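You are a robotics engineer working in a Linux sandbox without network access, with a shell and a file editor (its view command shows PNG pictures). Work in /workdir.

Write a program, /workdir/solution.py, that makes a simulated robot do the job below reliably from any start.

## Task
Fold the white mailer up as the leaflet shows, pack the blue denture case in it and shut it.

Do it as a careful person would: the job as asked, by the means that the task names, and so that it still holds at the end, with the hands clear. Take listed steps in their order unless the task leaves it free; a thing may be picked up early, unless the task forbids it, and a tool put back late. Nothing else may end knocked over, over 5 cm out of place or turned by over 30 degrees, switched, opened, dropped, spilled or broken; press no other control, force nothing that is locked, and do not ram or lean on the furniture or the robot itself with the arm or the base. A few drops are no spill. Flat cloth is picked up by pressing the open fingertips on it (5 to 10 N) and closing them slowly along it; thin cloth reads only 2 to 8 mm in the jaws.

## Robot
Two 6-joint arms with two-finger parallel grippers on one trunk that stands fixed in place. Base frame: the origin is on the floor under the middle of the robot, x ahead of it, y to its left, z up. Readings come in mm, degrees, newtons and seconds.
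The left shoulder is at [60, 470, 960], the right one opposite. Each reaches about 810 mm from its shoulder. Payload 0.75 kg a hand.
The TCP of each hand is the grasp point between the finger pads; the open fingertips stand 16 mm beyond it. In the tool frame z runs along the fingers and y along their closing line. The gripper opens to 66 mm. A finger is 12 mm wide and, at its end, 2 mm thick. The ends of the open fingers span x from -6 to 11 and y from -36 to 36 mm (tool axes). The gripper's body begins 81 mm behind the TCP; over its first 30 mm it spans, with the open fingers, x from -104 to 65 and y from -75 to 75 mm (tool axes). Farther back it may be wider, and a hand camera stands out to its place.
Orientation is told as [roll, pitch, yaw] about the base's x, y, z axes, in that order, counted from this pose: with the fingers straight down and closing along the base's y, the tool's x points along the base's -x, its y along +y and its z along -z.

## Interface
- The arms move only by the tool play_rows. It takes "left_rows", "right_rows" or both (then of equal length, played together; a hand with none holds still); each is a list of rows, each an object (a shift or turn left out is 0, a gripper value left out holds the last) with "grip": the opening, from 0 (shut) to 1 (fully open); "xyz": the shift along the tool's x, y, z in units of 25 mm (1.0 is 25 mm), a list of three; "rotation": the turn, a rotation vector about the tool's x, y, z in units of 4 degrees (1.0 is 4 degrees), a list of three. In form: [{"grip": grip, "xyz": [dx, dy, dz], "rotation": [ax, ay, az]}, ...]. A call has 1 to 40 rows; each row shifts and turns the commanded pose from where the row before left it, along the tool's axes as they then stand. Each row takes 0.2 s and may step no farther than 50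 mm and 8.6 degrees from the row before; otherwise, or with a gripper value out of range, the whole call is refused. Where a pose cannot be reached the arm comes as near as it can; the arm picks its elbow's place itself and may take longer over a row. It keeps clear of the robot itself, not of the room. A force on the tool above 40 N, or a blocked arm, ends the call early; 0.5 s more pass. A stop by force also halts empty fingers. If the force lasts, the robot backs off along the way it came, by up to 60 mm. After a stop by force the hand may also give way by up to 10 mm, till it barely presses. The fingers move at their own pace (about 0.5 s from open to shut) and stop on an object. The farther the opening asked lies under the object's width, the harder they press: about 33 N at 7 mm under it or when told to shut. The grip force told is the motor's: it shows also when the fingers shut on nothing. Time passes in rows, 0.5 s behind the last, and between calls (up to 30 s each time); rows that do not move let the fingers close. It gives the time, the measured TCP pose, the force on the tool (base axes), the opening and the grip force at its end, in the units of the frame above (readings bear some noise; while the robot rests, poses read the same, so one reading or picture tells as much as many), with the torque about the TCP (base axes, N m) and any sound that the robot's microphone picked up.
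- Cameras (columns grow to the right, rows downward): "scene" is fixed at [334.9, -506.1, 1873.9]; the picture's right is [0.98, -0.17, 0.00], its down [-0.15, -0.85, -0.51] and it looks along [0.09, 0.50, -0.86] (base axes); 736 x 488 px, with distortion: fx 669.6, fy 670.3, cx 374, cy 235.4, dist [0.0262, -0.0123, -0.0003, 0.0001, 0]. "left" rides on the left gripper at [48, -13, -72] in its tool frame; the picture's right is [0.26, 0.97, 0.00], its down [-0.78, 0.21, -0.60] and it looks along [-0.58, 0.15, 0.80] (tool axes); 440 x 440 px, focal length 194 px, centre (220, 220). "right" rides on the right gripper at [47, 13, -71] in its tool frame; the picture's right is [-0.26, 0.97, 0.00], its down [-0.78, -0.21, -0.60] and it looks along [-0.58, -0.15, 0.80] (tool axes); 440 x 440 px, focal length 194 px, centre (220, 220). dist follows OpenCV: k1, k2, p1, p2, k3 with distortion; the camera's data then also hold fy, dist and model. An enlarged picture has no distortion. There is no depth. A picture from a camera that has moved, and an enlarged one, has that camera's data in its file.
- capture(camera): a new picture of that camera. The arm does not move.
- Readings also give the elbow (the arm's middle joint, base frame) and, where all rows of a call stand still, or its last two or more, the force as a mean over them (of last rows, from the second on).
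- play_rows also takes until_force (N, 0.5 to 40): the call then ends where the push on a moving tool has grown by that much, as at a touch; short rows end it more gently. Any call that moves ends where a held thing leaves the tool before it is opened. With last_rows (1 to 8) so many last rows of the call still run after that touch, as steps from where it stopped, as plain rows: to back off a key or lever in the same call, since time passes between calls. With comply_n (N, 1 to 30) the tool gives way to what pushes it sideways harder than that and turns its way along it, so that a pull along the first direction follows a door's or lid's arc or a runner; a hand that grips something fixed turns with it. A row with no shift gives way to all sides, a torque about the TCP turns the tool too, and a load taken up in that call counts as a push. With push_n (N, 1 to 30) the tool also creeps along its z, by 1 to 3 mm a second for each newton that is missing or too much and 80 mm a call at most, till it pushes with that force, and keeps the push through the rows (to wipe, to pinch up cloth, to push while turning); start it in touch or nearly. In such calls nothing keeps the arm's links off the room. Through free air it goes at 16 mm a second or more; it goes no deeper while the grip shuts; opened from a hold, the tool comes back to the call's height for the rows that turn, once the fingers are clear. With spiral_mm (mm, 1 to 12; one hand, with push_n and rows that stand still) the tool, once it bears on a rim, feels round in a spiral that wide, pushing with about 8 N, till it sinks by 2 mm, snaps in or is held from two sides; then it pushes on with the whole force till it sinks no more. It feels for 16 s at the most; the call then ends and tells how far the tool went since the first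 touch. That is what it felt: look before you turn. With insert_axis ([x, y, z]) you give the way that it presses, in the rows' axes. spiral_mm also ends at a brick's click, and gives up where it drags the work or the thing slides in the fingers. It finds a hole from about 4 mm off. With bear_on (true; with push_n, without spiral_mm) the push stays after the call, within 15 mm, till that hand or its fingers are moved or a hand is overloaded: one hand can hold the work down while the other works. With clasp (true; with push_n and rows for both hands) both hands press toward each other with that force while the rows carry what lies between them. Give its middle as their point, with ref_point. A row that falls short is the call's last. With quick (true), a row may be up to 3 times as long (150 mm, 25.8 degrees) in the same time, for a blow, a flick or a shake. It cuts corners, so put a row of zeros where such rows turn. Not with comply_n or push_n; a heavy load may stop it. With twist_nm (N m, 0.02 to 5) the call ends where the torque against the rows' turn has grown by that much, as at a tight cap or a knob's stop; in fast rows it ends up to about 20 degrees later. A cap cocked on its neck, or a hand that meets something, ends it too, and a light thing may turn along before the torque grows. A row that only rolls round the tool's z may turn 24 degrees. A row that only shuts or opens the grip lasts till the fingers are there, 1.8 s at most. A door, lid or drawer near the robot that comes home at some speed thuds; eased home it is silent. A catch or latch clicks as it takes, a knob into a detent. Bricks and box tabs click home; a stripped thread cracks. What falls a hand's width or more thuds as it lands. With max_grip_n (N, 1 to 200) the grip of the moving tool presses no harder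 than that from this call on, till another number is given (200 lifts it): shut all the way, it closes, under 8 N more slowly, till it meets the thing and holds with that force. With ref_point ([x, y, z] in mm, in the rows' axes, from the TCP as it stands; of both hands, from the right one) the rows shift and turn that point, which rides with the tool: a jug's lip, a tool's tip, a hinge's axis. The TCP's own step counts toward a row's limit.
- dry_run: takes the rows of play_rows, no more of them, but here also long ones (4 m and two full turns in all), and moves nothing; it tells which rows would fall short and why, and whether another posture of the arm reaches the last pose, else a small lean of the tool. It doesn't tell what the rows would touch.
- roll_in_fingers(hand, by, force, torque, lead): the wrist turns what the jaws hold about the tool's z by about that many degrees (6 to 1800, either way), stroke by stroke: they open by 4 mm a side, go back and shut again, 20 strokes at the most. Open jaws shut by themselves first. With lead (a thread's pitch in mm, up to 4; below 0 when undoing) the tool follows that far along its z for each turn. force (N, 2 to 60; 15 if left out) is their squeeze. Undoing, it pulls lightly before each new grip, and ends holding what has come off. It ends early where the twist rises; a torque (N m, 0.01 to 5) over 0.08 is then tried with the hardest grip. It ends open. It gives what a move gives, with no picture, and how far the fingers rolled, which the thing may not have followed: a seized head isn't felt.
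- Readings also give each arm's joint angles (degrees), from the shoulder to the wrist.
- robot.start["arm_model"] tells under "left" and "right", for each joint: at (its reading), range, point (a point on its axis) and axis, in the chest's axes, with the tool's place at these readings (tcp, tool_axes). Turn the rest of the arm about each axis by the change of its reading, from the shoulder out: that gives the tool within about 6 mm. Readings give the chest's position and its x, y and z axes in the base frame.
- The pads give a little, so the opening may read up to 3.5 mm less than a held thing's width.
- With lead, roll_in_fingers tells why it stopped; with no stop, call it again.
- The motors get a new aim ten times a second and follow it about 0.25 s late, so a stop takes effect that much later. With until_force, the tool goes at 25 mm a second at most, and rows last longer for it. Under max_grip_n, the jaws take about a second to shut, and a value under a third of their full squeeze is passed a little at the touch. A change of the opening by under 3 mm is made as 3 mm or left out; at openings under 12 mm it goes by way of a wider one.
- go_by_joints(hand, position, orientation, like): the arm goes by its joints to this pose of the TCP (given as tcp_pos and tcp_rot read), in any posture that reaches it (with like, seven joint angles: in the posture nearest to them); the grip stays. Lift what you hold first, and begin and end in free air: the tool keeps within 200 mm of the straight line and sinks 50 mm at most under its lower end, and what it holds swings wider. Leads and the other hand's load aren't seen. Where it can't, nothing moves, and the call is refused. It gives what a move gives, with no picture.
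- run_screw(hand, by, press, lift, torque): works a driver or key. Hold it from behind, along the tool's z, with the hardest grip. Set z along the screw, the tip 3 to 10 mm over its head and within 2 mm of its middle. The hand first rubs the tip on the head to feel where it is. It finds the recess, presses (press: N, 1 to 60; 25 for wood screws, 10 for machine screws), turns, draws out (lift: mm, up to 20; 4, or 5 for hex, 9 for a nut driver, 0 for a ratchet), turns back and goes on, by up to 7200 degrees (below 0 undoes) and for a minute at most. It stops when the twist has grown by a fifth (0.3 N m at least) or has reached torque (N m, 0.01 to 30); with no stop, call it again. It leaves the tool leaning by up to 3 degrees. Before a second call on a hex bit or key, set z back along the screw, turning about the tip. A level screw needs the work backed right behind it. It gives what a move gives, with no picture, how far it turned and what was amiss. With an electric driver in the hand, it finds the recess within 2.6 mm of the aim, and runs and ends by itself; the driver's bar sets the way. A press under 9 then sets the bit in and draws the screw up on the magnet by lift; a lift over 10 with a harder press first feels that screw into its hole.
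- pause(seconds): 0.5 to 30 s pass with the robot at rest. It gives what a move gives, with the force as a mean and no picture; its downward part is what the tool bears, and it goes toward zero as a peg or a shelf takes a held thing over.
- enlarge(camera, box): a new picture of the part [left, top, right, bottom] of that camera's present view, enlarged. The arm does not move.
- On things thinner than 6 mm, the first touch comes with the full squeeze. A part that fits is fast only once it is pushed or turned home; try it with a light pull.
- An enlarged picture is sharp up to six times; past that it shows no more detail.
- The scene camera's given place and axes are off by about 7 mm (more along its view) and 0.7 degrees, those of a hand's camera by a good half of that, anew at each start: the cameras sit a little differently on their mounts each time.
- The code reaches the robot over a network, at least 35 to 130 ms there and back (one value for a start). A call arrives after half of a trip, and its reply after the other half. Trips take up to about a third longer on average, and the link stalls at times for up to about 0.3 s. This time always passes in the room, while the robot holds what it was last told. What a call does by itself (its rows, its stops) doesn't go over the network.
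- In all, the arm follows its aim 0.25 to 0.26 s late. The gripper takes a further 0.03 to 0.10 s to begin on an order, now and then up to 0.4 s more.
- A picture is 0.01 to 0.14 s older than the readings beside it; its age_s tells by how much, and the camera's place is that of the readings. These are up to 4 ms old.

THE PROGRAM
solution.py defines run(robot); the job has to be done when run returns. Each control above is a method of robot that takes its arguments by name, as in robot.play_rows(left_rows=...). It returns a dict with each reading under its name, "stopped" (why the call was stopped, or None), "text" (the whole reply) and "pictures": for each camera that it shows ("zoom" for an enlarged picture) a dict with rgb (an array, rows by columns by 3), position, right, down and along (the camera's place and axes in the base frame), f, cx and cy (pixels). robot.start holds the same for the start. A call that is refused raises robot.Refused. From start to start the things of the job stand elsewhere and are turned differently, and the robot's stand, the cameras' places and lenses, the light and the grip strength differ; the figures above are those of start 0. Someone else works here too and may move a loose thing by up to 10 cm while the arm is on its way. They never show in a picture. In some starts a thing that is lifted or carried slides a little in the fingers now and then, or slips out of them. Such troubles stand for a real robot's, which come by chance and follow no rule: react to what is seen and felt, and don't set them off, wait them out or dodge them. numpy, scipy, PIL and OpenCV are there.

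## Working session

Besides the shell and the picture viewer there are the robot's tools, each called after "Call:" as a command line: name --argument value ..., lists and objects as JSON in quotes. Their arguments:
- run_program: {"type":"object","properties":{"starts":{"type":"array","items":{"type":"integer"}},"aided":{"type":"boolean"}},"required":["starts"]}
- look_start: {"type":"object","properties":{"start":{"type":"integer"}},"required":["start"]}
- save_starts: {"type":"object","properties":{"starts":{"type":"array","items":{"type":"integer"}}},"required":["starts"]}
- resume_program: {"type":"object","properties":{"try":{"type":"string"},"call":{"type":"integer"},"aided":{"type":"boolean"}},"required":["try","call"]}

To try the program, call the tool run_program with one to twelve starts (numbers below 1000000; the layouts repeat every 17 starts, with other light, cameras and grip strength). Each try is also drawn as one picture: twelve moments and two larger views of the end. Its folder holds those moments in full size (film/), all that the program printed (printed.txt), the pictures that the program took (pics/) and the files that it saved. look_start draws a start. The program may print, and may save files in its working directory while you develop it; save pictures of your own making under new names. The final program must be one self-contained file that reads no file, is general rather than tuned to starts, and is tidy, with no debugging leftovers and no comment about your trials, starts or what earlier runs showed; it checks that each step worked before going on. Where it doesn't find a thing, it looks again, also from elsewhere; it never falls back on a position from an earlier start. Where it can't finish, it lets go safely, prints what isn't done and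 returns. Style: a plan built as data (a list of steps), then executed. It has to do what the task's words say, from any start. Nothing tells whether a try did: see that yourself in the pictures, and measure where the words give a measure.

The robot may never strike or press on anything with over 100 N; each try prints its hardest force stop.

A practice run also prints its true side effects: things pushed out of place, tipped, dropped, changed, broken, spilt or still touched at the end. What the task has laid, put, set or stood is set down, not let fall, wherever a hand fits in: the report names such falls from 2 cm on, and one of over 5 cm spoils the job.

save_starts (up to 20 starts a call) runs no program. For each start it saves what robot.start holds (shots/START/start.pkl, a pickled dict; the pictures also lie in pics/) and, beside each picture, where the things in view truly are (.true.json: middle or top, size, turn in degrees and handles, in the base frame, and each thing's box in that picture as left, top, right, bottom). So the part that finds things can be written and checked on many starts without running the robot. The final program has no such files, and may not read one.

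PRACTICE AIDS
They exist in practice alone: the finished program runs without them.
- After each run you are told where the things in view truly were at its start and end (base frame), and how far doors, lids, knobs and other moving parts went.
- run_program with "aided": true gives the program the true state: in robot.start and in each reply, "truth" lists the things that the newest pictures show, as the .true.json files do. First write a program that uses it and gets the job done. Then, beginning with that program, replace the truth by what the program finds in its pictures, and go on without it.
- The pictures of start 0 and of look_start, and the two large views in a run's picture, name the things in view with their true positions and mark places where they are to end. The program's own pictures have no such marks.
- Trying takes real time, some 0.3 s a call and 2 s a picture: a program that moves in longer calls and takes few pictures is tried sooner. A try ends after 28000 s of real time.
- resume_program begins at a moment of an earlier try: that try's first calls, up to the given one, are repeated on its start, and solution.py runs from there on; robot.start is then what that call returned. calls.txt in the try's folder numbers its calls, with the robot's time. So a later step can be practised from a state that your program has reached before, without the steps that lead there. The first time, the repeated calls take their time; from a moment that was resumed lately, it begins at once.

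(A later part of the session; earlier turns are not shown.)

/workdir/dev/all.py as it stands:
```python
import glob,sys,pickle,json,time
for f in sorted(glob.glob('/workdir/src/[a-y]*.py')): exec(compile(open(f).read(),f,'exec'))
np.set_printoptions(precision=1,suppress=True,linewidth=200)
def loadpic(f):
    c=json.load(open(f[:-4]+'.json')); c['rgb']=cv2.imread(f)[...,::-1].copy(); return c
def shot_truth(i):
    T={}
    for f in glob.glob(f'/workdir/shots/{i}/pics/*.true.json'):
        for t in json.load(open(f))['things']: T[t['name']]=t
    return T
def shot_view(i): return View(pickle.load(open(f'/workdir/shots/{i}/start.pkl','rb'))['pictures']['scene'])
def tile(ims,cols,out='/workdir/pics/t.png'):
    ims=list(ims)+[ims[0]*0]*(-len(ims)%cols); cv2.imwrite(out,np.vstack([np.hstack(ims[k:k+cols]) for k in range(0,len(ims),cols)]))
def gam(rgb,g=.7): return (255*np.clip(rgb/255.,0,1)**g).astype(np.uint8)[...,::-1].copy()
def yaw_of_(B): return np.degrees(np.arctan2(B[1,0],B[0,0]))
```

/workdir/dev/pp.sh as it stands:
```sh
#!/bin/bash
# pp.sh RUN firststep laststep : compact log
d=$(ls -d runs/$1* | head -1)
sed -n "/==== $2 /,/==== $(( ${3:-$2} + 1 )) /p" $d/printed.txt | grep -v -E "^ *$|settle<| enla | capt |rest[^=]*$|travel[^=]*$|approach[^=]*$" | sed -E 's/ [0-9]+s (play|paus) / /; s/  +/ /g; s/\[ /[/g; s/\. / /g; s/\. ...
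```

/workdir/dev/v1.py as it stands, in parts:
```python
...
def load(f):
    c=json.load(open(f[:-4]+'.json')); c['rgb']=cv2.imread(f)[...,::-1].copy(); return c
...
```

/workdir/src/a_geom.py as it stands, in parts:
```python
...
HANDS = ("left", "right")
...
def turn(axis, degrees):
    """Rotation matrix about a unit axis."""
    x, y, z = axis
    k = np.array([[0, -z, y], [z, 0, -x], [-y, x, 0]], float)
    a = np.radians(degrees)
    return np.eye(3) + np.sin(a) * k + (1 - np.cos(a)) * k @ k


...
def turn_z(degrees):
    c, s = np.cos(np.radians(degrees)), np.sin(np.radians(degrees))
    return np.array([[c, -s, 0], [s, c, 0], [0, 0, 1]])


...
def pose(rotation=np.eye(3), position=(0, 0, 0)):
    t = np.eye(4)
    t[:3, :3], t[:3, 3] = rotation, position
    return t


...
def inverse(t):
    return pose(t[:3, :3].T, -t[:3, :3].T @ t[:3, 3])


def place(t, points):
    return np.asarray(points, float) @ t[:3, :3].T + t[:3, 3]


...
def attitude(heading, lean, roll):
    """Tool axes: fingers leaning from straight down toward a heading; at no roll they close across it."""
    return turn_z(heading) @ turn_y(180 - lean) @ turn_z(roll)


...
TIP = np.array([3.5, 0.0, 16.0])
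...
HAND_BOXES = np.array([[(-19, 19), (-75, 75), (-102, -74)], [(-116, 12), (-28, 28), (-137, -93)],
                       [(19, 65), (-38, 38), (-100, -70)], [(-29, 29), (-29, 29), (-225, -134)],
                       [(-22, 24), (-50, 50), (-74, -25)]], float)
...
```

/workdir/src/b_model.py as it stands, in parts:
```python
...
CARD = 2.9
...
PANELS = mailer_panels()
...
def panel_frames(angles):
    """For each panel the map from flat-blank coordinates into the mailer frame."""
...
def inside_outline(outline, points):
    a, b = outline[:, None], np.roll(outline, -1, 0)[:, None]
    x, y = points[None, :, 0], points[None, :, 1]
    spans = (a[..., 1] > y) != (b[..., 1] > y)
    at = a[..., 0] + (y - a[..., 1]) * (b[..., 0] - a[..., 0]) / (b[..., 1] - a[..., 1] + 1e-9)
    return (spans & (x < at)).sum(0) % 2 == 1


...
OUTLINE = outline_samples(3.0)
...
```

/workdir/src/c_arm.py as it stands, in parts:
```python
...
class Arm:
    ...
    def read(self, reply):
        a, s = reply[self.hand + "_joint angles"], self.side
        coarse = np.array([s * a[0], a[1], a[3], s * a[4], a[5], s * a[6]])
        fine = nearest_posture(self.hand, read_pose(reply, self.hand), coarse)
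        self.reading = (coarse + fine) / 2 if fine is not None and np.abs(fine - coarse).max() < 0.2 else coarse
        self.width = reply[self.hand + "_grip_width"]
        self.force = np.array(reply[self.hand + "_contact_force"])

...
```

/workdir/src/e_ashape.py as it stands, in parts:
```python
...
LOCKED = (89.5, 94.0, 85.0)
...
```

View /workdir/runs/056_start0/film.png

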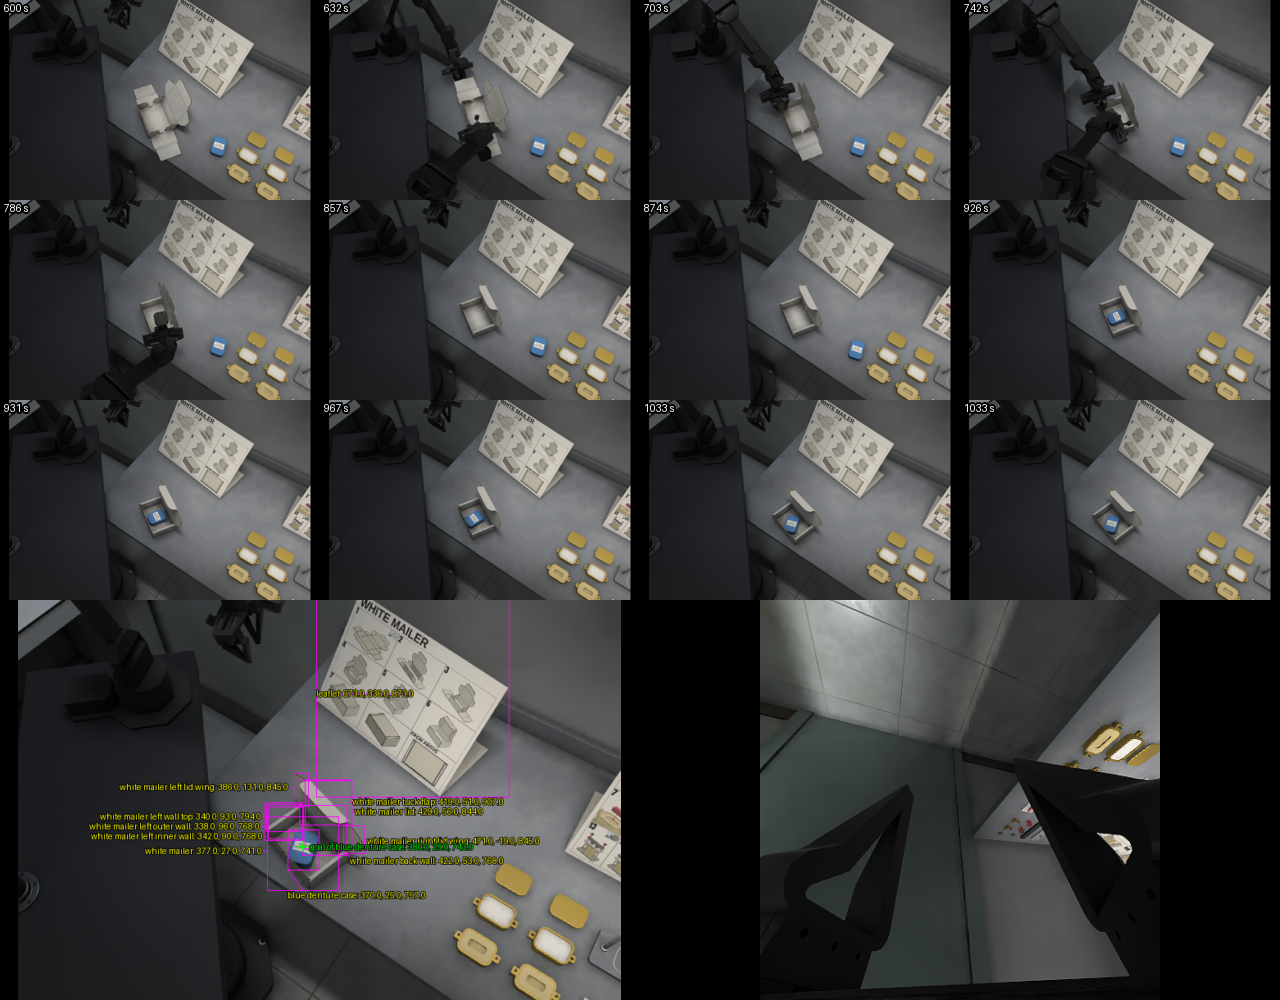

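```bash
cd /workdir && sed -n 834,925p dev/sol_047.py | cut -c1-260; tail -3 dev/sol_047.py | cut -c1-400; cat src/a_geom.py
```

```text
def off_side(b,s): b.withdraw(side_name(s),[(0,0,0),mx((3,0,10),s),mx((50,-10,40),s)])
def hold_side(b,say,P,s=-1):
    h=side_name(s); A=mirror_attitude((180,P('Hl',37,1),180),s); ax=attitude(*A); op=P('sop',30,0)
    E=(finger_edges(0,op,np.zeros(1))-TIP)@ax.T; top=b.at(np.array((s*80,P('shy',-22,2),55))-E[E[:,2]<E[:,2].min()+.01].mean(0),ax); F=b.box[:3,:3]@(-s*4,0,-15)
    if hasattr(b.rig,'touch'): b.rig.touch[h]=(h+' top',h+' outer',h+' inner')
    b.approach(h,top,[mx((50,-10,40),s),(0,0,8)],op); lean_on(b,h,top,F); say('holding')
def off_case(b,s): b.withdraw(side_name(s),[(0,0,0),(0,0,10),mx((10,-25,45),s),mx((50,-70,60),s)])
def hold_case(b,say,P,s=-1,force=20):
    h=side_name(s); A=mirror_attitude(P('H'+h,(102,27,180),(12,3,15)),s); ax=attitude(*A); op=P('hop',24,0)
    low=((finger_edges(0,op,np.zeros(1))-TIP)@ax.T)[:,2].min(); top=b.at((s*P('hx',4,1),P('hy',-6,3),31-low),ax)
    if hasattr(b.rig,'touch'): b.rig.touch[h]=()
    b.approach(h,top,[mx((50,-70,65),s),mx((10,-25,50),s),(0,0,8)],op); b.rig.lean(h,top,-force*UP); say('holding')
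def pack(b,say,P,case,h='right'):
    lean=P('lean',25,2); ax=attitude(90,lean,180); put=b.at((0,5,3+13),ax); opts=[]
    for t in(0,180):
        T=case@pose(turn_z(t))@pose(ax,np.array((0,0,13))-ax@TIP); q=easy_posture(h,T)
        if q is not None: opts.append((np.abs(q-easy_posture(h,put)).sum(),t,T))
    T=min(opts)[2]; up=lambda T,z:pose(T[:3,:3],T[:3,3]+(0,0,z))
    b.rig.arms[h].point=TIP; b.travel(h,up(T,90),66); b.rig.move(h,Way(up(T,25))); b.rig.settle(h); b.rig.move(h,Way(T,pace=10))
    b.rig.move(h,Way(T,opening=0),*[Way(T)]*5,max_grip_n=15); say('case gripped')
    b.rig.move(h,Way(up(T,100))); say('lifted')
    b.approach(h,put,[(110,-90,95),(0,-70,85),(0,-18,55),(0,-5,30)],None); b.rig.move(h,Way(up(put,1),pace=8),Way(put)); say('down')
    b.rig.move(h,Way(put,opening=66),Way(put),Way(put),max_grip_n=200); b.withdraw(h,[(0,-12,45),(0,-60,70)]); say('packed')
def on_tuck(b,lid,tuck,s,P):
    F=panel_frames({**b.angles,'lid':lid,'tuck':tuck})['tuck']; sw=np.radians(P('tsway',60,5))
    w=Way(b.at(place(F,(s*P('tx',42,2),TUCK_Y+P('tv',23,1),CARD/2)),aim(F[:3,:3]@(-s*np.sin(sw),-np.cos(sw),0),-s*F[:3,2]),TIP),pace=12); w.tag=dict(ang=dict(lid=lid,tuck=tuck),touch=('tuck',)); return w
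def tuck(b,say,P,s=1):
    h=side_name(s); l0=b.angles['lid']; l1=P('l1',-29,0); top=120
    if hasattr(b.rig,'touch'): b.rig.touch[h]=('tuck',)
    b.grip(h,on_tuck(b,l0,0,s,P).tool,40,30); say('tuck gripped')
    ways=[on_tuck(b,l0+(l1-l0)*t,top*t,s,P) for t in np.linspace(0,1,15)]
    b.rig.follow(h,ways,3,4,watch=lambda:say('tuck'))
    b.rig.take(b.rig.robot.pause(seconds=8))
    b.rig.move(h,*[on_tuck(b,l1+(-14-l1)*t,top+(68-top)*t,s,P) for t in np.linspace(0,1,7)]); b.angles.update(lid=-13,tuck=66)
    b.ungrip(h,30,60); say('tuck off')
def cup(b,s,x,lid,tuck,r,clear,op,force,sway=20):
    """front tip on the tuck, rear tip `clear` off the lid"""
    F=panel_frames({**b.angles,'lid':lid,'tuck':tuck}); front=place(F['tuck'],(x,TUCK_Y+r,0)); n=F['lid'][:3,2]; up=F['lid'][:3,1]
    across=-clear-place(inverse(F['lid']),front)[2]; chord=across*n-np.sqrt(max(op**2-across**2,0))*up
    lean=max(4,np.degrees(np.arctan2(chord[2],chord[1]))) if lid>5 else 5
    ax=attitude(*cupping(lean,sway,0,s)); f=-int(np.sign(ax[1,1]))
    w=Way(b.at(front+(0,0,2),ax,fingertip(f,op)),-force*b.box[:3,:3]@up,12,op); w.tag=dict(ang=dict(lid=lid,tuck=tuck),touch=('tuck','lid')); w.lean=lean; w.f=f; return w
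def shut(b,say,P,s=1):
    h=side_name(s); A=lambda l:cupping(l,20,0,s); x=s*P('sx',12,4); l0,t0=b.angles['lid'],b.angles['tuck']; op=36; b.also=('tuck','lid')
    keys=between_keys([Key((l0,t0-8),(30,5),op),Key((0,t0+10),(30,5),op,1),Key((12,110),(30,5),op,2),Key((30,117),(30,4),op,2),Key((45,119),(30,2),op,2),Key((62,118),(29,1),op,2),Key((69,112),(25,0),op,2),Key((77,100),(17,-1),op,2)])
    ways=[cup(b,s,x,*k.angles,*k.attitude,op,k.force) for k in keys]; f=ways[0].f
    if hasattr(b.rig,'touch'): print([round(w.lean) for w in ways])
    b.approach(h,ways[0].tool,[(0,-30,30),(0,0,5)],op,fingertip(f,op)); say('over tuck')
    b.rig.follow(h,ways,watch=lambda:say('shutting'))
    v=place(inverse(b.box@panel_frames({**b.angles,'lid':77})['lid'])@ways[-1].tool,fingertip(-f,op))[1]; l=ways[-1].lean
    b.rig.arms[h].point=fingertip(-f,66)
    keys=[Key((78,),A(l),op,2),Key((78,),A(l-3),46,2),Key((78,),A(l-6),56,2),Key((79,),A(l-8),66,2),Key((91,),A(6),66,4)]
    ways=[b.touch('lid',(x,v),dict(lid=k.angles[0],tuck=100 if k.angles[0]<80 else 90),k,-f) for k in between_keys(keys,4)]
    b.rig.follow(h,ways,2,8,watch=lambda:say('down'))
    for F_ in(10,18,26): b.rig.move(h,*[Way(ways[-1].tool,-F_*UP)]*3); say(f'push {F_}')
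    b.withdraw(h,[(0,0,0),(0,0,8)],rest=False); say('off'); b.withdraw(h,[(0,0,30)],rest=False); say('off'); b.withdraw(h,[(0,-30,80)]); say('shut')
def off_top(b,s): b.withdraw(side_name(s),[(0,0,0),(0,0,10),mx((30,0,50),s)])
def finish1(b,say,P,look=lambda:0):
    if hasattr(b.rig,'touch'): b.rig.touch={h:(h+' top',h+' outer',h+' inner') for h in HANDS}
    press_top(b,say,P,1); off_top(b,1); look(); press_top(b,say,P,-1); look(); tuck(b,say,P,1); off_top(b,-1); look(); say('off')

def lean_on(b,h,top,F): b.rig.lean(h,top,F)

def cupping(lean,sway,roll,s):
    R=turn((1,0,0),lean)@attitude(180,sway,roll); z=R[:,2]; hd=np.degrees(np.arctan2(z[1],z[0]))%360; ln=np.degrees(np.arccos(-z[2])); M=attitude(hd,ln,0).T@R
    return mirror_attitude((hd,ln,roll+wrap(np.degrees(np.arctan2(M[1,0],M[0,0]))-roll)),s)
SHOW=('lid','llw','rlw','tf')
def main(L):
    b,look,say=bench(L,resume=True); look(); say('start')
    finish1(b,say,P0,look)
    pack(b,say,P0,case_frame(L)); look(); print(place(inverse(true_frame(L)),L.truth['blue denture case']['centre']))
    hold_case(b,say,P0,1); wing(b,say,P0,-1); off_case(b,1); look()
    hold_case(b,say,P0,-1); wing(b,say,P0,1); off_case(b,-1); look(); say('end')
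    if min(b.angles['left wing'],b.angles['right wing'])>70:
        hold_side(b,say,P0,1); look(False); shut(b,say,P0,-1); off_side(b,1); look(); say('end'); shot(L,place(b.box,(0,0,50)),70)
    print(' '*1500)
    if min(b.angles['left wing'],b.angles['right wing'])>70:
        hold_side(b,say,P0,1); look(False); shut(b,say,P0,-1); off_side(b,1); look(); say('end'); shot(L,place(b.box,(0,0,50)),70)
    print(' '*1500)
from dataclasses import dataclass, field, replace

import cv2
import numpy as np
from scipy.optimize import least_squares
from scipy.spatial.transform import Rotation

HANDS = ("left", "right")
UP = np.array([0.0, 0.0, 1.0])


# ---------------------------------------------------------------- frames

def unit(v):
    v = np.asarray(v, float)
    return v / np.linalg.norm(v)


def limited(v, most):
    return v * min(1.0, most / (np.linalg.norm(v) + 1e-9))


def wrap(degrees):
    return (np.asarray(degrees) + 180.0) % 360.0 - 180.0


def cross(a, b):
    return np.array([a[1] * b[2] - a[2] * b[1], a[2] * b[0] - a[0] * b[2], a[0] * b[1] - a[1] * b[0]])


def turn(axis, degrees):
    """Rotation matrix about a unit axis."""
    x, y, z = axis
    k = np.array([[0, -z, y], [z, 0, -x], [-y, x, 0]], float)
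    a = np.radians(degrees)
    return np.eye(3) + np.sin(a) * k + (1 - np.cos(a)) * k @ k


def turn_y(degrees):
    c, s = np.cos(np.radians(degrees)), np.sin(np.radians(degrees))
    return np.array([[c, 0, s], [0, 1, 0], [-s, 0, c]])


def turn_z(degrees):
    c, s = np.cos(np.radians(degrees)), np.sin(np.radians(degrees))
    return np.array([[c, -s, 0], [s, c, 0], [0, 0, 1]])


def bearing(v):
    return np.degrees(np.arctan2(v[1], v[0]))


def pose(rotation=np.eye(3), position=(0, 0, 0)):
    t = np.eye(4)
    t[:3, :3], t[:3, 3] = rotation, position
    return t


def level(x, y, height, yaw):
    return pose(turn_z(yaw), (x, y, height))


def slid(frame, x):
    """A level frame, shifted along its own x and y and turned about its z."""
    return frame @ level(x[0], x[1], 0.0, x[2])


def inverse(t):
    return pose(t[:3, :3].T, -t[:3, :3].T @ t[:3, 3])


def place(t, points):
    return np.asarray(points, float) @ t[:3, :3].T + t[:3, 3]


def rotation_vector(matrix):
    return np.degrees(cv2.Rodrigues(np.ascontiguousarray(matrix))[0].ravel())


def from_rotation_vector(degrees):
    return cv2.Rodrigues(np.radians(np.asarray(degrees, float)))[0]


def aim(along, closing):
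    """Tool axes with the fingers along one direction and closing as nearly as can be along another."""
    z = unit(along)
    y = unit(np.asarray(closing, float) - z * (z @ closing))
    return np.stack([cross(y, z), y, z], 1)


def slant(heading, lean):
    """Direction that leans from straight down toward a heading."""
    h, a = np.radians([heading, lean])
    return np.array([np.cos(h) * np.sin(a), np.sin(h) * np.sin(a), -np.cos(a)])


def attitude(heading, lean, roll):
    """Tool axes: fingers leaning from straight down toward a heading; at no roll they close across it."""
    return turn_z(heading) @ turn_y(180 - lean) @ turn_z(roll)


def blend(a, b, share):
    step = rotation_vector(a[:3, :3].T @ b[:3, :3])
    return pose(a[:3, :3] @ from_rotation_vector(step * share), a[:3, 3] + (b[:3, 3] - a[:3, 3]) * share)


def gap(a, b):
    """Distance and angle between two poses."""
    return np.linalg.norm(a[:3, 3] - b[:3, 3]), np.linalg.norm(rotation_vector(a[:3, :3].T @ b[:3, :3]))


TOOL_DOWN = np.diag([-1.0, 1.0, -1.0])


def read_pose(reply, hand):
    angles = Rotation.from_euler("xyz", reply[hand + "_tcp_rot"], degrees=True)
    return pose(angles.as_matrix() @ TOOL_DOWN, reply[hand + "_tcp_pos"])


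def told_angles(t):
    return Rotation.from_matrix(t[:3, :3] @ TOOL_DOWN).as_euler("xyz", degrees=True)


# ---------------------------------------------------------------- the arms' kinematics

SHOULDER = {"left": np.array([60.0, 470.0, 960.0]), "right": np.array([60.0, -470.0, 960.0])}
UPPER_ARM = np.array([59.5, 0.0, 300.0])
FOREARM = 300.0
WRIST_TO_TCP = 200.0
JOINT_LOW = np.array([-175.0, -104.0, 2.0, -175.0, -105.0, -175.0])
JOINT_HIGH = np.array([175.0, 70.0, 178.0, 175.0, 126.0, 175.0])


def chain(hand, q):
    """Tool pose, and a point and an axis for each joint."""
    base = turn_z(q[0])
    shoulder = SHOULDER[hand]
    elbow = shoulder + base @ turn_y(q[1]) @ UPPER_ARM
    fore = base @ turn_y(q[1] + q[2])
    wrist = elbow + FOREARM * fore[:, 2]
    rolled = fore @ turn_z(q[3])
    tool = rolled @ turn_y(q[4]) @ turn_z(q[5])
    points = np.array([shoulder, shoulder, elbow, wrist, wrist, wrist])
    axes = np.array([UP, base[:, 1], base[:, 1], fore[:, 2], rolled[:, 1], tool[:, 2]])
    return pose(tool, wrist + WRIST_TO_TCP * tool[:, 2]), points, axes


def forward(hand, q):
    return chain(hand, q)[0]


def postures(hand, t):
    """The two wrist postures that give a tool pose; none where the arm is too short."""
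    w = t[:3, 3] - WRIST_TO_TCP * t[:3, 2] - SHOULDER[hand]
    out, upper = np.hypot(w[0], w[1]), np.linalg.norm(UPPER_ARM)
    bend = (w @ w - upper ** 2 - FOREARM ** 2) / (2 * upper * FOREARM)
    if abs(bend) >= 1:
        return []
    bend, offset = np.arccos(bend), np.arctan2(UPPER_ARM[0], UPPER_ARM[2])
    lift = np.arctan2(out, w[2]) - np.arctan2(FOREARM * np.sin(bend), upper + FOREARM * np.cos(bend))
    arm = np.degrees([np.arctan2(w[1], w[0]), lift - offset, bend + offset])
    m = (turn_z(arm[0]) @ turn_y(arm[1] + arm[2])).T @ t[:3, :3]
    a, b, c = np.degrees([np.arctan2(m[1, 2], m[0, 2]), np.arccos(np.clip(m[2, 2], -1, 1)),
                          np.arctan2(m[2, 1], -m[2, 0])])
    return [np.r_[arm, a, b, c], np.r_[arm, wrap(a + 180), -b, wrap(c + 180)]]


def nearest_posture(hand, t, near):
    options = [near + wrap(q - near) for q in postures(hand, t)]
    return min(options, key=lambda q: np.abs(q - near).sum()) if options else None


def gravity_torques(hand, q):
    tool, points, axes = chain(hand, q)
    shoulder, elbow, wrist = points[0], points[2], points[3]
    masses = ((0.8, shoulder + 0.68 * (elbow - shoulder), 2), (0.74, elbow + 0.62 * (wrist - elbow), 3),
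              (0.85, wrist + 80 * tool[:3, 2], 5))
    total = np.zeros(6)
    for mass, centre, joints in masses:
        lever = (centre - points[:joints]) / 1000.0
        total[:joints] += 9.81 * mass * (axes[:joints, 1] * lever[:, 0] - axes[:joints, 0] * lever[:, 1])
    return total


# ---------------------------------------------------------------- the fingers

TIP = np.array([3.5, 0.0, 16.0])


def fingertip(finger, opening):
    """The inner edge of a fingertip; finger is +1 or -1 along the tool's y, or 0 for the middle between both."""
    return TIP + (0.0, finger * opening / 2, 0.0)


def finger_edges(finger, opening, depths=np.arange(0.0, 68.0, 1.0)):
    """Points along the four long edges of one finger, or of both."""
    lows, highs = -2.0 - 0.397 * depths, 9.5 + 0.287 * depths
    inner, outer = opening / 2 + 0.096 * depths, opening / 2 + np.minimum(2.0 + 0.445 * depths, 25.0)
    return np.vstack([np.stack([x, s * y, TIP[2] - depths], 1)
                      for s in ([finger] if finger else [-1, 1]) for x in (lows, highs) for y in (inner, outer)])


HAND_BOXES = np.array([[(-19, 19), (-75, 75), (-102, -74)], [(-116, 12), (-28, 28), (-137, -93)],
                       [(19, 65), (-38, 38), (-100, -70)], [(-29, 29), (-29, 29), (-225, -134)],
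                       [(-22, 24), (-50, 50), (-74, -25)]], float)
HAND_BODY = np.vstack([np.stack(np.meshgrid(*(np.linspace(*span, 3) for span in box)), -1).reshape(-1, 3)
                       for box in HAND_BOXES[:4]])
PLATE_X, PLATE_Z = 185.0, 833.0
ARM_RADIUS = 32.0


def hand_gap(tool, points, opening=None):
    """The distance between the hand's body, with the fingers if their opening is given, and the nearest of some points."""
    boxes, local = HAND_BOXES, place(inverse(tool), points)[:, None]
    if opening is not None:
        boxes = np.vstack([boxes, [[(-12, 17), (-opening / 2 - 12, opening / 2 + 12), (-25, TIP[2])]]])
    return np.linalg.norm(np.maximum(np.maximum(boxes[..., 0] - local, local - boxes[..., 1]), 0), axis=2).min()


def arm_points(hand, q):
    """Points of the hand's body, and points along the middle of the links."""
    tool, joints, _ = chain(hand, q)
    return place(tool, HAND_BODY), np.vstack([np.linspace(joints[3], joints[2], 8), np.linspace(joints[2], joints[0], 6)])


def room(hand, q, height):
    """The least room that a posture leaves to its limits (degrees), to the bench and to the trunk's plate (mm)."""
    body, links = arm_points(hand, q)

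    def off_plate(points):
        return np.maximum(points[:, 0] - PLATE_X, points[:, 2] - PLATE_Z).min()

    return min((q - JOINT_LOW).min(), (JOINT_HIGH - q).min(), q[2] - 15.0, q[4] - 6.0, 135.0 - abs(q[3]),
               body[:, 2].min() - height, off_plate(body) - 5.0, off_plate(links[:10]) - ARM_RADIUS - 5.0)


def within_reach(hand, tool, point):
    """The tool pose itself or, where the arm is too short for it, the same leant a little about its working point."""
    pivot = place(tool, point)
    axis = unit(cross(tool[:3, 2], pivot - SHOULDER[hand]))
    for degrees in np.arange(0.0, 16.0, 0.5):
        r = turn(axis, degrees)
        leant = pose(r, pivot - r @ pivot) @ tool
        if any(q[1] < JOINT_HIGH[1] - 4.5 and q[2] > 20 for q in postures(hand, leant)):
            return leant
    return tool


def easy_posture(hand, tool, margin=4.0):
    """The posture with the wrist bent forward, if the tool pose can be reached so."""
    options = postures(hand, tool)
    if options and (options[0] > JOINT_LOW + margin).all() and (options[0] < JOINT_HIGH - margin).all():
        return options[0]
    return None
```

```bash
cd /workdir && python3 - <<'E'
import pickle,numpy as np
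L=pickle.load(open('runs/056_start0/log.pkl','rb'))['log']
np.set_printoptions(precision=1,suppress=True,linewidth=200)
for e in L:
    if 546<=e['n']<=557:
        r=e['reply']; print(e['n'],e['where'],len(e['kw'].get('left_rows',[])),r['left_tcp_pos'],r['left_tcp_rot'],r['left_joint angles'],r['left_moment'],r['left_contact_force'])
E
```

```text
546 settle<approach 1 [391.2, 63.9, 794.1] [2.4, 24.2, 146.7] [52.9, 34.4, 0.0, 97.0, -13.2, 25.5, -150.1] [0.09, 0.01, 0.02] [3.5, -4.0, -1.9]
547 lean<turn_case 3 [390.3, 64.7, 787.2] [2.6, 24.1, 147.1] [53.0, 35.1, 0.0, 97.2, -13.5, 24.7, -149.4] [0.07, -0.04, -0.02] [1.5, -0.2, 4.6]
548 lean<turn_case 2 [389.8, 65.0, 786.9] [2.7, 23.8, 147.1] [52.9, 35.1, 0.0, 97.2, -13.0, 24.9, -149.9] [-0.03, -0.08, -0.04] [-0.1, 1.6, 10.1]
549 lean<turn_case 2 [389.7, 64.9, 786.6] [2.6, 23.6, 147.2] [52.9, 35.2, 0.0, 97.0, -12.9, 25.2, -149.8] [-0.09, -0.08, -0.18] [-1.1, 2.6, 13.4]
550 follow<turn_case 5 [390.9, 63.9, 786.2] [3.1, 23.2, 159.9] [54.7, 36.3, 0.0, 94.7, -21.3, 29.5, -129.3] [0.06, -0.15, -0.09] [0.1, 1.0, 11.0]
551 follow<turn_case 6 [393.2, 60.6, 785.6] [2.9, 22.4, 178.1] [57.0, 39.4, 0.0, 88.5, -26.5, 39.5, -106.8] [0.13, -0.13, -0.24] [0.5, 4.2, 14.0]
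552 follow<turn_case 6 [386.6, 51.9, 784.9] [2.5, 22.0, -164.8] [59.6, 43.3, 0.0, 80.6, -27.0, 50.7, -89.4] [0.17, -0.1, -0.3] [1.8, 3.0, 13.0]
553 follow<turn_case 6 [390.4, 50.9, 784.2] [1.5, 21.9, -147.6] [59.8, 48.4, 0.0, 70.6, -24.9, 62.6, -76.2] [0.43, 0.05, -0.19] [1.0, 5.8, 14.0]
554 follow<turn_case 6 [396.7, 50.8, 783.8] [1.0, 21.9, -129.4] [58.9, 54.3, 0.0, 58.7, -21.8, 74.8, -63.6] [0.24, -0.06, -0.25] [-0.5, 8.7, 15.6]
555 follow<turn_case 2 [395.8, 48.0, 784.0] [0.5, 22.0, -123.9] [58.8, 56.9, 0.0, 53.6, -20.5, 79.4, -59.7] [0.14, -0.11, -0.19] [-1.3, 9.6, 15.3]
556 follow<turn_case 1 [395.8, 47.8, 783.9] [0.5, 22.0, -123.5] [58.8, 57.1, 0.0, 53.2, -20.4, 79.7, -59.4] [0.09, -0.15, -0.15] [-1.4, 9.1, 15.5]
557 withdraw<leave_case 9 [313.3, 77.0, 844.8] [0.5, 22.2, -124.3] [65.3, 37.7, 0.0, 78.3, -19.9, 76.3, -52.4] [0.07, 0.01, -0.06] [2.8, -5.1, -1.6]
```

```bash
cd /workdir && python3 - <<'E'
import json,glob
t=json.load(open(sorted(glob.glob('shots/0/pics/*scene.true.json'))[0]))
for x in (t if isinstance(t,list) else t.get('things',t)):
    if 'case' in x['name'] or x['name']=='white mailer': print(x)
E
grep -o "lid=-\?[0-9]*" runs/056*/printed.txt | tr '\n' ' '; echo; dev/pp.sh 052_start16 8 14 | grep -o "====.*\|lid=-\?[0-9]*" | tr '\n' ' ' | cut -c1-1500; cat src/d_eye.py | sed -n 150,251p
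```

```text
{'name': 'white mailer', 'centre': [382.0, 44.0, 741.0], 'size': [156.0, 103.0, 3.0], 'yaw': -44.0, 'tilt': 0, 'foot_top_z': [740.0, 743.0], 'box': [302, 257, 403, 341]}
{'name': 'blue denture case', 'centre': [635.0, -128.0, 754.0], 'size': [56.0, 80.0, 28.0], 'yaw': -31.0, 'tilt': 0, 'foot_top_z': [740.0, 768.0], 'box': [491, 332, 532, 384]}
lid=1 lid=0 lid=-1 lid=-5 lid=-9 lid=-14 lid=-19 lid=-20 lid=-8 
==== 8 fold the back wall up at call 219 lid=2 lid=4 lid=5 lid=13 lid=11 lid=1 ==== 9 set the mailer between the hands at call 244 ==== 10 fold the left ears in at call 259 ==== 11 fold the right ears in at call 310 ==== 12 roll the left wall over its ears at call 364 lid=2 lid=1 ==== 13 roll the right wall over its ears at call 420 lid=0 ==== 14 fold the tuck at call 468 lid=-2 lid=-5 lid=-10 lid=-16 lid=-21 lid=-22 lid=-11 lid=-10 ==== 15 pack the case at call 512 


# ---------------------------------------------------------------- the bench and the case

def blank_cover(chart, poses, panels=PANELS):
    """The chart's cells under the flat blank's panels, at any of some poses."""
    covered = np.zeros(chart.seen.shape, np.uint8)
    for blank in poses:
        for name in panels:
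            outline = PANELS[name][3]
            cv2.fillPoly(covered, [chart.indices(place(blank, np.c_[outline, np.zeros(len(outline))]))], 1)
    return covered > 0


def clearance(chart, taken):
    """For each cell the distance in mm to the nearest one that is taken."""
    return chart.step * cv2.distanceTransform((~taken).astype(np.uint8), cv2.DIST_L2, 5)


def find_bench_edge(views, blank):
    """The bench's plainest edge near the robot, as a frame on it with its y pointing inward.
    Only lines at the bench's height fall together when pictures from many places are laid on its plane."""
    lines, weights = 0.0, 0.5
    for view in views:
        chart = Chart(view, blank[2, 3], 2.0)
        slope = chart.slope[..., 0] + 1j * chart.slope[..., 1]
        weight = chart.seen * (view.focal[0] / np.linalg.norm(chart.points - view.frame[:3, 3], axis=2)) ** 2
        lines, weights = lines + weight * slope ** 2 / (np.abs(slope) ** 2 + 0.0009), weights + weight
    chosen = (chart.cells[..., 0] > PLATE_X + 30) & (clearance(chart, blank_cover(chart, [blank])) > 5) & (weights > 0.8)
    cells, lines, found = chart.cells[chosen], (lines / weights)[chosen], []
    for heading in np.arange(80.0, 280.0, 0.5):
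        normal = turn_z(heading)[:2, 0]
        votes = 2.0 * (lines * np.exp(-2j * np.radians(heading))).real.clip(0)
        where = (cells @ normal + 1200.0) / 2.0
        score = sum(np.bincount(where.astype(int) + k, votes * share, 1200)
                    for k, share in enumerate((1 - where % 1, where % 1)))
        score = score - np.maximum(np.roll(score, 4), np.roll(score, -4))
        far = 2.0 * np.arange(1200) - 1200.0
        score[far < (place(blank, RIM)[:, :2] @ normal).max() - 25] = 0
        found.append((score.max(), heading, far[score.argmax()]))
    score, heading, far = max(found)
    return level(*(far * turn_z(heading)[:2, 0]), blank[2, 3], heading + 90) if score > 90 else None


CASE_WIDTH, CASE_LENGTH, CASE_HEIGHT = 56.0, 80.0, 28.0


def case_hull(corner=14.0):
    ring = np.radians(np.arange(0.0, 360.0, 15.0) + 7.5)
    ring = np.stack([np.cos(ring), np.sin(ring)], 1)
    middles = np.sign(ring) * (CASE_WIDTH / 2 - corner, CASE_LENGTH / 2 - corner)
    return np.vstack([np.c_[middles + (corner - inset) * ring, np.full(len(ring), z)]
                      for inset, z in ((2.5, 0.5), (0.0, 4.0), (0.0, CASE_HEIGHT - 4.0), (3.0, CASE_HEIGHT))])


CASE_HULL = case_hull()


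def blueness(rgb):
    rgb = cv2.GaussianBlur(rgb, (0, 0), 0.7)
    return (rgb[..., 2] - rgb[..., 0]) / (rgb.sum(2) / 1.5 + 20)


def blue_patches(view):
    """The outlines of the blue things in a picture, with parts that a label divides joined, largest first."""
    blue = blueness(view.rgb)
    plain = np.median(blue)
    mask = (blue > plain + max(0.16, 0.45 * (np.percentile(blue, 99.9) - plain))).astype(np.uint8)
    mask = cv2.medianBlur(mask, 3)
    reach = int(np.sqrt(mask.sum()) * 0.5) | 1
    count, labels = cv2.connectedComponents(cv2.dilate(mask, np.ones((reach, reach), np.uint8)))
    patches = [np.argwhere((labels == k) & (mask > 0))[:, ::-1] for k in range(1, count)]
    return sorted((p for p in patches if len(p) > 40), key=len, reverse=True)


def find_case(view, height, hidden=lambda points: np.zeros(len(points), bool)):
    """The pose of the case standing on a surface at this height, and how far the open part of its outline misses, in mm."""
    compass = np.radians(np.arange(0.0, 360.0, 7.5))
    compass = np.stack([np.cos(compass), np.sin(compass)])
    best = (None, np.inf)
    for patch in blue_patches(view)[:3]:
        outline = cv2.convexHull(patch.astype(np.int32))[:, 0]
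        extent = (view.on_plane(outline, height + 20)[:, :2] @ compass).max(0)
        middle = view.on_plane(patch.mean(0), height + 22)
        pixel = np.linalg.norm(view.on_plane(patch.mean(0) + (0.7, 0.7), height + 22) - middle)

        def case_at(x):
            return pose(turn_z(x[2]), (middle[0] + x[0], middle[1] + x[1], height))

        def spans(x):
            return view.on_plane(view.pixels(place(case_at(x), CASE_HULL)), height + 20)[:, :2] @ compass

        def misses(x):
            return spans(x).max(0) - extent - 0.3 * pixel

        x = min((np.array([0.0, 0.0, yaw]) for yaw in range(-90, 90, 6)), key=lambda x: np.std(misses(x)))
        for noise in (6.0, 3.0, 1.5, 1.0):
            shown = ~hidden(place(case_at(x), CASE_HULL))[spans(x).argmax(0)]
            x, left = fit_lines(misses, x, np.array([50.0, 50.0, 900.0]), shown, noise)
        if shown.mean() > 0.4 and np.percentile(np.abs(left[shown]), 85) < best[1]:
            best = (case_at(x), np.percentile(np.abs(left[shown]), 85))
    return best
```

```bash
cd /workdir && cat src/f_room.py; cat dev/mock.py
```

```text
# ---------------------------------------------------------------- making room on the bench

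EDGE_INSET = 70.0  # the floor's middle lies this far in when the front wall overhangs the edge
WORK_INSET, WORK_YAW = 84.0, -80.0
CASE_RING = CASE_HULL[24:48:2] * (1, 1, 0)
BLANK_RING = RIM[::6]
DRAG_SPOTS = [(0, -20), (0, 80), (0, 175), (0, 228)] + [(s * x, y) for s in (-1, 1)
                                                        for x, y in ((105, 10), (165, 0), (45, 140), (88, 160), (98, 75))]


def between(a, b, count=8):
    return [blend(a, b, k / count) for k in range(count + 1)]


def touching(point, axes, opening=0.0):
    """The tool pose in which the lowest edge of the fingertips rests on a level surface at a point."""
    low = ((finger_edges(0, opening, np.zeros(1)) - TIP) @ axes.T)[:, 2].min()
    return pose(axes, point - low * UP - axes @ TIP)


def best_pressing(hand, spots, turns, floor, tall=None, leans=(22, 34, 45, 53)):
    """The roomiest way for a hand to press along a row of spots while it turns with them: the room, and the tools."""
    best, radial = (-np.inf, None), bearing(spots[len(spots) // 2] - SHOULDER[hand]) - np.mean(turns)
    for lean in leans:
        for swing in (0, -25, 25, -50, 50):
            tools = [touching(spot, attitude(radial + swing + turned, lean, 0)) for spot, turned in zip(spots, turns)]
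            postures = [easy_posture(hand, tool) for tool in tools]
            if all(q is not None for q in postures):
                least = min(room(hand, q, floor) for q in postures)
                if tall is not None:
                    least = min(least, min(hand_gap(tool, tall) for tool in tools) - 8)
                best = max(best, (min(least, 14) - 0.02 * (abs(swing) + lean), tools), key=lambda b: b[0])
        if best[0] > 11:
            break
    return best


class Room:
    """Where the bench ends and what else stands on it, and from that where the work is to be done."""

    def __init__(self, scene, edge, blank, case):
        self.edge, self.height = edge, edge[2, 3]
        self.chart = chart = Chart(scene, self.height, 4.0)
        own = blank_cover(chart, [blank]).astype(np.uint8)
        shaded = np.vstack([CASE_HULL, CASE_HULL * (1.5, 1.35, 0)])
        cv2.fillConvexPoly(own, cv2.convexHull(chart.indices(
            scene.on_plane(scene.pixels(place(case, shaded)), self.height))), 1)
        steep = np.linalg.norm(cv2.GaussianBlur(chart.slope, (0, 0), 0.8), axis=2) > 0.05
        things = steep & (clearance(chart, own > 0) > 9) & (self.inset(chart.points) > 15) & (chart.cells[..., 0] > 270)
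        self.free = clearance(chart, things & (clearance(chart, ~chart.seen) > 9))
        self.known = np.minimum(self.free, clearance(chart, ~chart.seen))
        self.overhang = max((edge @ level(along, EDGE_INSET, 0, 0) for along in np.arange(-900.0, 900.0, 5.0)),
                            key=lambda at: min(self.gap(self.free, at, BLANK_RING), 22) - 0.3 * abs(at[0, 3] - 370))
        self.work = level(*MIDDLE, self.height, WORK_YAW)
        self.work[:3, 3] += edge[:3, 1] * max(0.0, WORK_INSET - self.inset(self.work[:3, 3]))

    def inset(self, points):
        return place(inverse(self.edge), points)[..., 1]

    def gap(self, distances, at, ring):
        return self.chart.at(distances, place(at, ring)).min()

    def crowding(self, distances, route, ring, wanted):
        """How much a thing that is slid along a route comes nearer to others than is wanted."""
        poses = [at for a, b in zip(route, route[1:]) for at in between(a, b)[1:]]
        return np.mean([max(0.0, wanted - self.gap(distances, at, ring)) ** 2 for at in poses])

    def route(self, distances, start, goal, ring, wanted):
        """Poses by which a thing is slid to a goal, round what is in its way."""
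        chance, half = np.random.default_rng(0), blend(start, goal, 0.5)
        routes = [[start, goal]]
        if self.crowding(distances, routes[0], ring, wanted) > 4:
            routes += [[start, slid(half, chance.normal(0, (60, 60, 2 + gap(start, goal)[1] / 3))), goal] for _ in range(150)]

        def cost(route):
            length = sum(np.dot(gap(a, b), (1, 2)) for a, b in zip(route, route[1:]))
            off_bench = max(0.0, 60 - min(self.inset(at[:3, 3]) for at in route))
            return length + 8 * self.crowding(distances, route, ring, wanted) + 20 * off_bench

        return min(routes, key=cost)

    def blank_route(self, blank, goal):
        return self.route(self.free, blank, goal, BLANK_RING, 14)

    def work_zone(self, blank):
        """Distances from all that the blank and the fingers will sweep over."""
        route = self.blank_route(blank, self.overhang)
        swept = blank_cover(self.chart, [at for a, b in zip(route, route[1:]) for at in between(a, b)])
        flat = [name for name in PANELS if name.endswith(("floor", "outer", "top", "inner"))]
        swept |= blank_cover(self.chart, between(self.overhang, self.work) + [slid(self.work, (90, 0, 0))], flat)
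        return clearance(self.chart, swept)

    def case_stroke(self, start, goal, tall=None, hands=HANDS):
        """The hand that best slides the case from one pose to another: the room, the hand and its tools."""
        poses = between(start, goal, 2)
        spots = [at[:3, 3] + CASE_HEIGHT * UP for at in poses]
        turns = [wrap(bearing(at[:, 0]) - bearing(start[:, 0])) for at in poses]
        return max(((*best_pressing(hand, spots, turns, self.height + CASE_HEIGHT + 3, tall, (22, 34, 45)), hand)
                    for hand in hands), key=lambda option: option[0])

    def case_places(self, case, distances, turns=(0, -15, 15, -30, 30)):
        """Poses near by where the case would stand free, each with its room and the effort of getting there."""
        near = (distances > 28) & (self.inset(self.chart.points) > 45) & (self.chart.cells[..., 0] > 300)
        for point in self.chart.points[::2, ::2][near[::2, ::2]]:
            far = np.linalg.norm(point - case[:3, 3])
            for turned in (t for t in turns if abs(t) < 0.3 * far + 1 and far < 330):
                at = pose(case[:3, :3] @ turn_z(turned), point)
                yield at, self.gap(distances, at, CASE_RING), far + abs(turned)

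    def case_parking(self, case, blank):
        """Where to slide the case so that it is out of the way and can be fetched later; None if it may stay."""
        zone = self.work_zone(blank)
        if self.gap(zone, case, CASE_RING) > 9:
            return None
        now = np.minimum(self.free, clearance(self.chart, blank_cover(self.chart, [blank])))
        box = box_points(self.work, {"front": 85, "back": 85})
        places = sorted(((effort + 9 * max(0.0, 20 - spare), at) for at, spare, effort in
                         self.case_places(case, np.minimum(zone, self.known)) if spare > 4), key=lambda p: p[0])
        options = []
        for cost, at in places[:400:2]:
            cost += 4 * self.crowding(now, [case, at], CASE_RING, 10)
            if not options or cost < min(options, key=lambda o: o[0])[0]:
                least = min(self.case_stroke(case, at)[0], self.case_stroke(at, at, box, ("right",))[0])
                options += [(cost + 25 * max(0.0, 6 - least), at)] * bool(least > 0)
        if not options:
            raise Failure("there is no free place for the case")
        return min(options, key=lambda o: o[0])[1]

    def blank_stroke(self, blank, goal):
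        """A stroke of both hands that takes the blank toward a goal: its end, and each hand's spot and tools."""
        for share in (1.0, 0.7, 0.5, 0.33, 0.2):
            poses = between(blank, blend(blank, goal, share), 4)
            tracks = {spot: np.array([place(at, (*spot, CARD)) for at in poses]) for spot in DRAG_SPOTS}
            tracks = {spot: track for spot, track in tracks.items() if self.inset(track).min() > 25}
            ways = {hand: {spot: best_pressing(hand, track, np.zeros(5), self.height + 15) for spot, track in tracks.items()}
                    for hand in HANDS}
            pairs = [(min(ways["left"][a][0], ways["right"][b][0], ((tracks[a] - tracks[b])[:, 1].min() - 110) / 4)
                      + 0.01 * np.linalg.norm(np.subtract(a, b)), a, b) for a in tracks for b in tracks]
            if pairs and max(pairs)[0] > 6:
                spots = dict(zip(HANDS, max(pairs)[1:]))
                return poses[-1], {hand: (spot, ways[hand][spot][1][0][:3, :3]) for hand, spot in spots.items()}
        raise Failure("the hands cannot reach the blank")
exec(open('/workdir/dev/all.py').read()); import inspect,copy
class Robot:
    class Refused(Exception): pass
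    start=pickle.load(open('/workdir/shots/10/start.pkl','rb'))
    def pause(s,**k): return None
class MRig(Rig):
    def take(s,r): return r
    def play(s,traces,**o):
        for h,t in traces.items():
            a=s.arms[h]; w=[x.function for x in inspect.stack(0)[1:8] if x.function not in('play','move','sweep','follow_together','<genexpr>')]
            for q,l,op in t:
                a.goal=q; a.load=l; a.reading=q-a.offsets
                if op is not None: a.opening=op; a.width=max(op,56 if 'pack_case' in w else 0)
                body,links=arm_points(h,q); offp=lambda p:np.maximum(p[:,0]-PLATE_X,p[:,2]-PLATE_Z).min()
                m=dict(lim=min((q-JOINT_LOW).min(),(JOINT_HIGH-q).min()),q3=q[2],q5=q[4],plate=min(offp(body),offp(links[:10])-ARM_RADIUS),bench=body[:,2].min()-740)
                for k,v in m.items():
                    if v<s.m.get((h[0],k),(1e9,))[0]: s.m[h[0],k]=(v,'<'.join(w[:2]))
    def settle(s,*a): pass
real_wr=within_reach; LEAN=[0]
def within_reach(h,t,p):
    r=real_wr(h,t,p); LEAN[0]=max(LEAN[0],gap(r,t)[1]); return r
def mock(box,angles={},case=None):
    b=Bench.__new__(Bench); b.rig=MRig(Robot()); b.rig.m={}; b.box=box; b.case=case; b.angles={**dict.fromkeys(CREASES,0.),**angles}; b.busy=set(); b.look=lambda *a:None; b.see_case=lambda h:True
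    for a in b.rig.arms.values(): a.goal=a.reading=a.home
    b.room=type('R',(),dict(height=740.,work=level(385,55,740,-80)))(); return b
def trial(b,f,*a):
    b.rig.m={}; LEAN[0]=0
    try: f(b,*a); r=''
    except Failure as e: r='FAIL '+str(e); b.busy.clear()
    lim=dict(lim=8,q3=20,q5=10,plate=15,bench=8)
    print(f'  {f.__name__:14}',*a,f'lean {LEAN[0]:.0f}',*[f'{h}.{k}={v:.0f}({w})' for (h,k),(v,w) in b.rig.m.items() if v<lim[k]],r)
def edge_steps(b):
    for f in(fold_front,raise_back,fold_back,carry_to_work): trial(b,f)
def work_steps(b):
    for h in HANDS: trial(b,fold_ears,h)
    for h in HANDS: trial(b,fold_side,h)
    trial(b,fold_tuck); b.case=level(480,-110,740,20); trial(b,pack_case); b.case=b.box@level(0,3,CARD,0); trial(b,turn_case)
    for h in HANDS: trial(b,fold_wing,h)
    trial(b,shut_lid)
if __name__=='__main__':
    for p in[(350,15),(372,72),(340,-20)]: print('edge',p); edge_steps(mock(level(*p,740,-45)))
    for p in[(385,55,-80),(397,67,-80),(405,78,-75),(405,78,-85),(375,45,-80)]: print('work',p); work_steps(mock(level(p[0],p[1],740,p[2]),dict(front=80,back=82)))
```

```bash
cd /workdir && cat dev/all.py; cat > dev/t30.py <<'E'
exec(open('/workdir/dev/all.py').read())
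np.set_printoptions(precision=1,suppress=True,linewidth=200)
def surf(angles,step=2.):
    out={}
    for n,F in panel_frames(angles).items():
        o=PANELS[n][3]; g=np.stack(np.meshgrid(np.arange(o[:,0].min()+.1,o[:,0].max(),step),np.arange(o[:,1].min()+.1,o[:,1].max(),step)),-1).reshape(-1,2)
        g=np.vstack([g[inside_outline(o,g)],OUTLINE[1][OUTLINE[0]==list(PANELS).index(n)]])
        out[n]=np.vstack([place(F,np.c_[g,np.full(len(g),z)]) for z in(0,CARD)])
    return out
def fgap(T,P,op):
    L=place(inverse(T),P); d=TIP[2]-L[:,2]; dc=d.clip(0,68); y=np.abs(L[:,1])
    g=np.stack([(-2-.397*dc-L[:,0])*.93,(L[:,0]-9.5-.287*dc)*.96,op/2+.096*dc-y,(y-op/2-np.minimum(2+.445*dc,25))*.91,-d,d-68],1)
    return np.where(g.max(1)>0,np.linalg.norm(g.clip(0),axis=1),g.max(1)).min()
def bgap(T,P):
    L=place(inverse(T),P)[:,None]; B=HAND_BOXES[:4]; g=np.maximum(B[...,0]-L,L-B[...,1]); return np.where(g.max(2)>0,np.linalg.norm(g.clip(0),axis=2),g.max(2)).min()
def cgap(C,P):
    L=place(inverse(C),P); q=np.abs(L[:,:2])-(14,26); r=np.linalg.norm(q.clip(0),axis=1)-14; z=np.abs(L[:,2]-14)-14; g=np.stack([r,z],1)
    return np.where(g.max(1)>0,np.linalg.norm(g.clip(0),axis=1),g.max(1)).min()
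BASE=dict(front=89,back=89,**{h+k:v for h in HANDS for k,v in zip((' outer',' top',' inner'),LOCKED)})
if __name__=='__main__':
  for lid,tuck in((-9,64),(0,0)):
    S=surf({**BASE,'lid':lid,'tuck':tuck}); P=np.vstack([v for k,v in S.items() if k!='floor' and 'ear' not in k]); res=[]
    for zt in(13,17,20):
      for lean in(0,12,25):
        G=pose(attitude(90,lean,180),(0,0,zt)-attitude(90,lean,180)@TIP)
        for al in(0,6,10,14,18):
          for y0 in range(-4,16,2):
           for x0 in (-10,0,10):
            C=pose(turn((1,0,0),al)@turn_z(90),(x0,y0,CARD+26*np.sin(np.radians(al)))); T=C@G
            g=(fgap(T,P,62),bgap(T,P)); res.append((min(g),g,zt,lean,al,x0,y0))
    res.sort(reverse=True); print(lid,tuck)
    for al in(0,6,10,14,18):
        for r in [r for r in res if r[4]==al][:2]: print('  ',np.array(r[1]),r[2:])
E
OMP_NUM_THREADS=1 python3 dev/t30.py
```

```text
import glob,sys,pickle,json,time
for f in sorted(glob.glob('/workdir/src/[a-y]*.py')): exec(compile(open(f).read(),f,'exec'))
np.set_printoptions(precision=1,suppress=True,linewidth=200)
def loadpic(f):
    c=json.load(open(f[:-4]+'.json')); c['rgb']=cv2.imread(f)[...,::-1].copy(); return c
def shot_truth(i):
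    T={}
    for f in glob.glob(f'/workdir/shots/{i}/pics/*.true.json'):
        for t in json.load(open(f))['things']: T[t['name']]=t
    return T
def shot_view(i): return View(pickle.load(open(f'/workdir/shots/{i}/start.pkl','rb'))['pictures']['scene'])
def tile(ims,cols,out='/workdir/pics/t.png'):
    ims=list(ims)+[ims[0]*0]*(-len(ims)%cols); cv2.imwrite(out,np.vstack([np.hstack(ims[k:k+cols]) for k in range(0,len(ims),cols)]))
def gam(rgb,g=.7): return (255*np.clip(rgb/255.,0,1)**g).astype(np.uint8)[...,::-1].copy()
def yaw_of_(B): return np.degrees(np.arctan2(B[1,0],B[0,0]))
-9 64
   [-0.  -8.2] (20, 0, 0, 10, -4)
   [-0.  -8.2] (20, 0, 0, 0, -4)
   [-0.5 -1.3] (20, 0, 6, -10, 2)
   [-0.5 -1.3] (20, 0, 6, 10, 2)
   [0.6 1.6] (20, 0, 10, -10, 8)
   [0.6 1.6] (20, 0, 10, 0, 8)
   [1.4 1.1] (20, 0, 14, 10, 14)
   [1.4 1.1] (20, 0, 14, 0, 14)
   [-2.8  4. ] (20, 0, 18, 10, 14)
   [-2.8  4. ] (20, 0, 18, 0, 14)
0 0
   [ -2.5 -13.4] (13, 0, 0, 10, -2)
   [ -2.5 -13.4] (13, 0, 0, 0, -2)
   [-5.7 -6.2] (20, 0, 6, 0, -4)
   [-5.7 -6.2] (20, 0, 6, -10, -4)
   [-4.3 -3.7] (20, 0, 10, 0, 2)
   [-4.3 -3.7] (20, 0, 10, -10, 2)
   [-1.8 -3. ] (20, 0, 14, 10, 10)
   [-1.8 -3. ] (20, 0, 14, 0, 10)
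   [-2.8  1.1] (20, 0, 18, 10, 14)
   [-2.8  1.1] (20, 0, 18, 0, 14)
```

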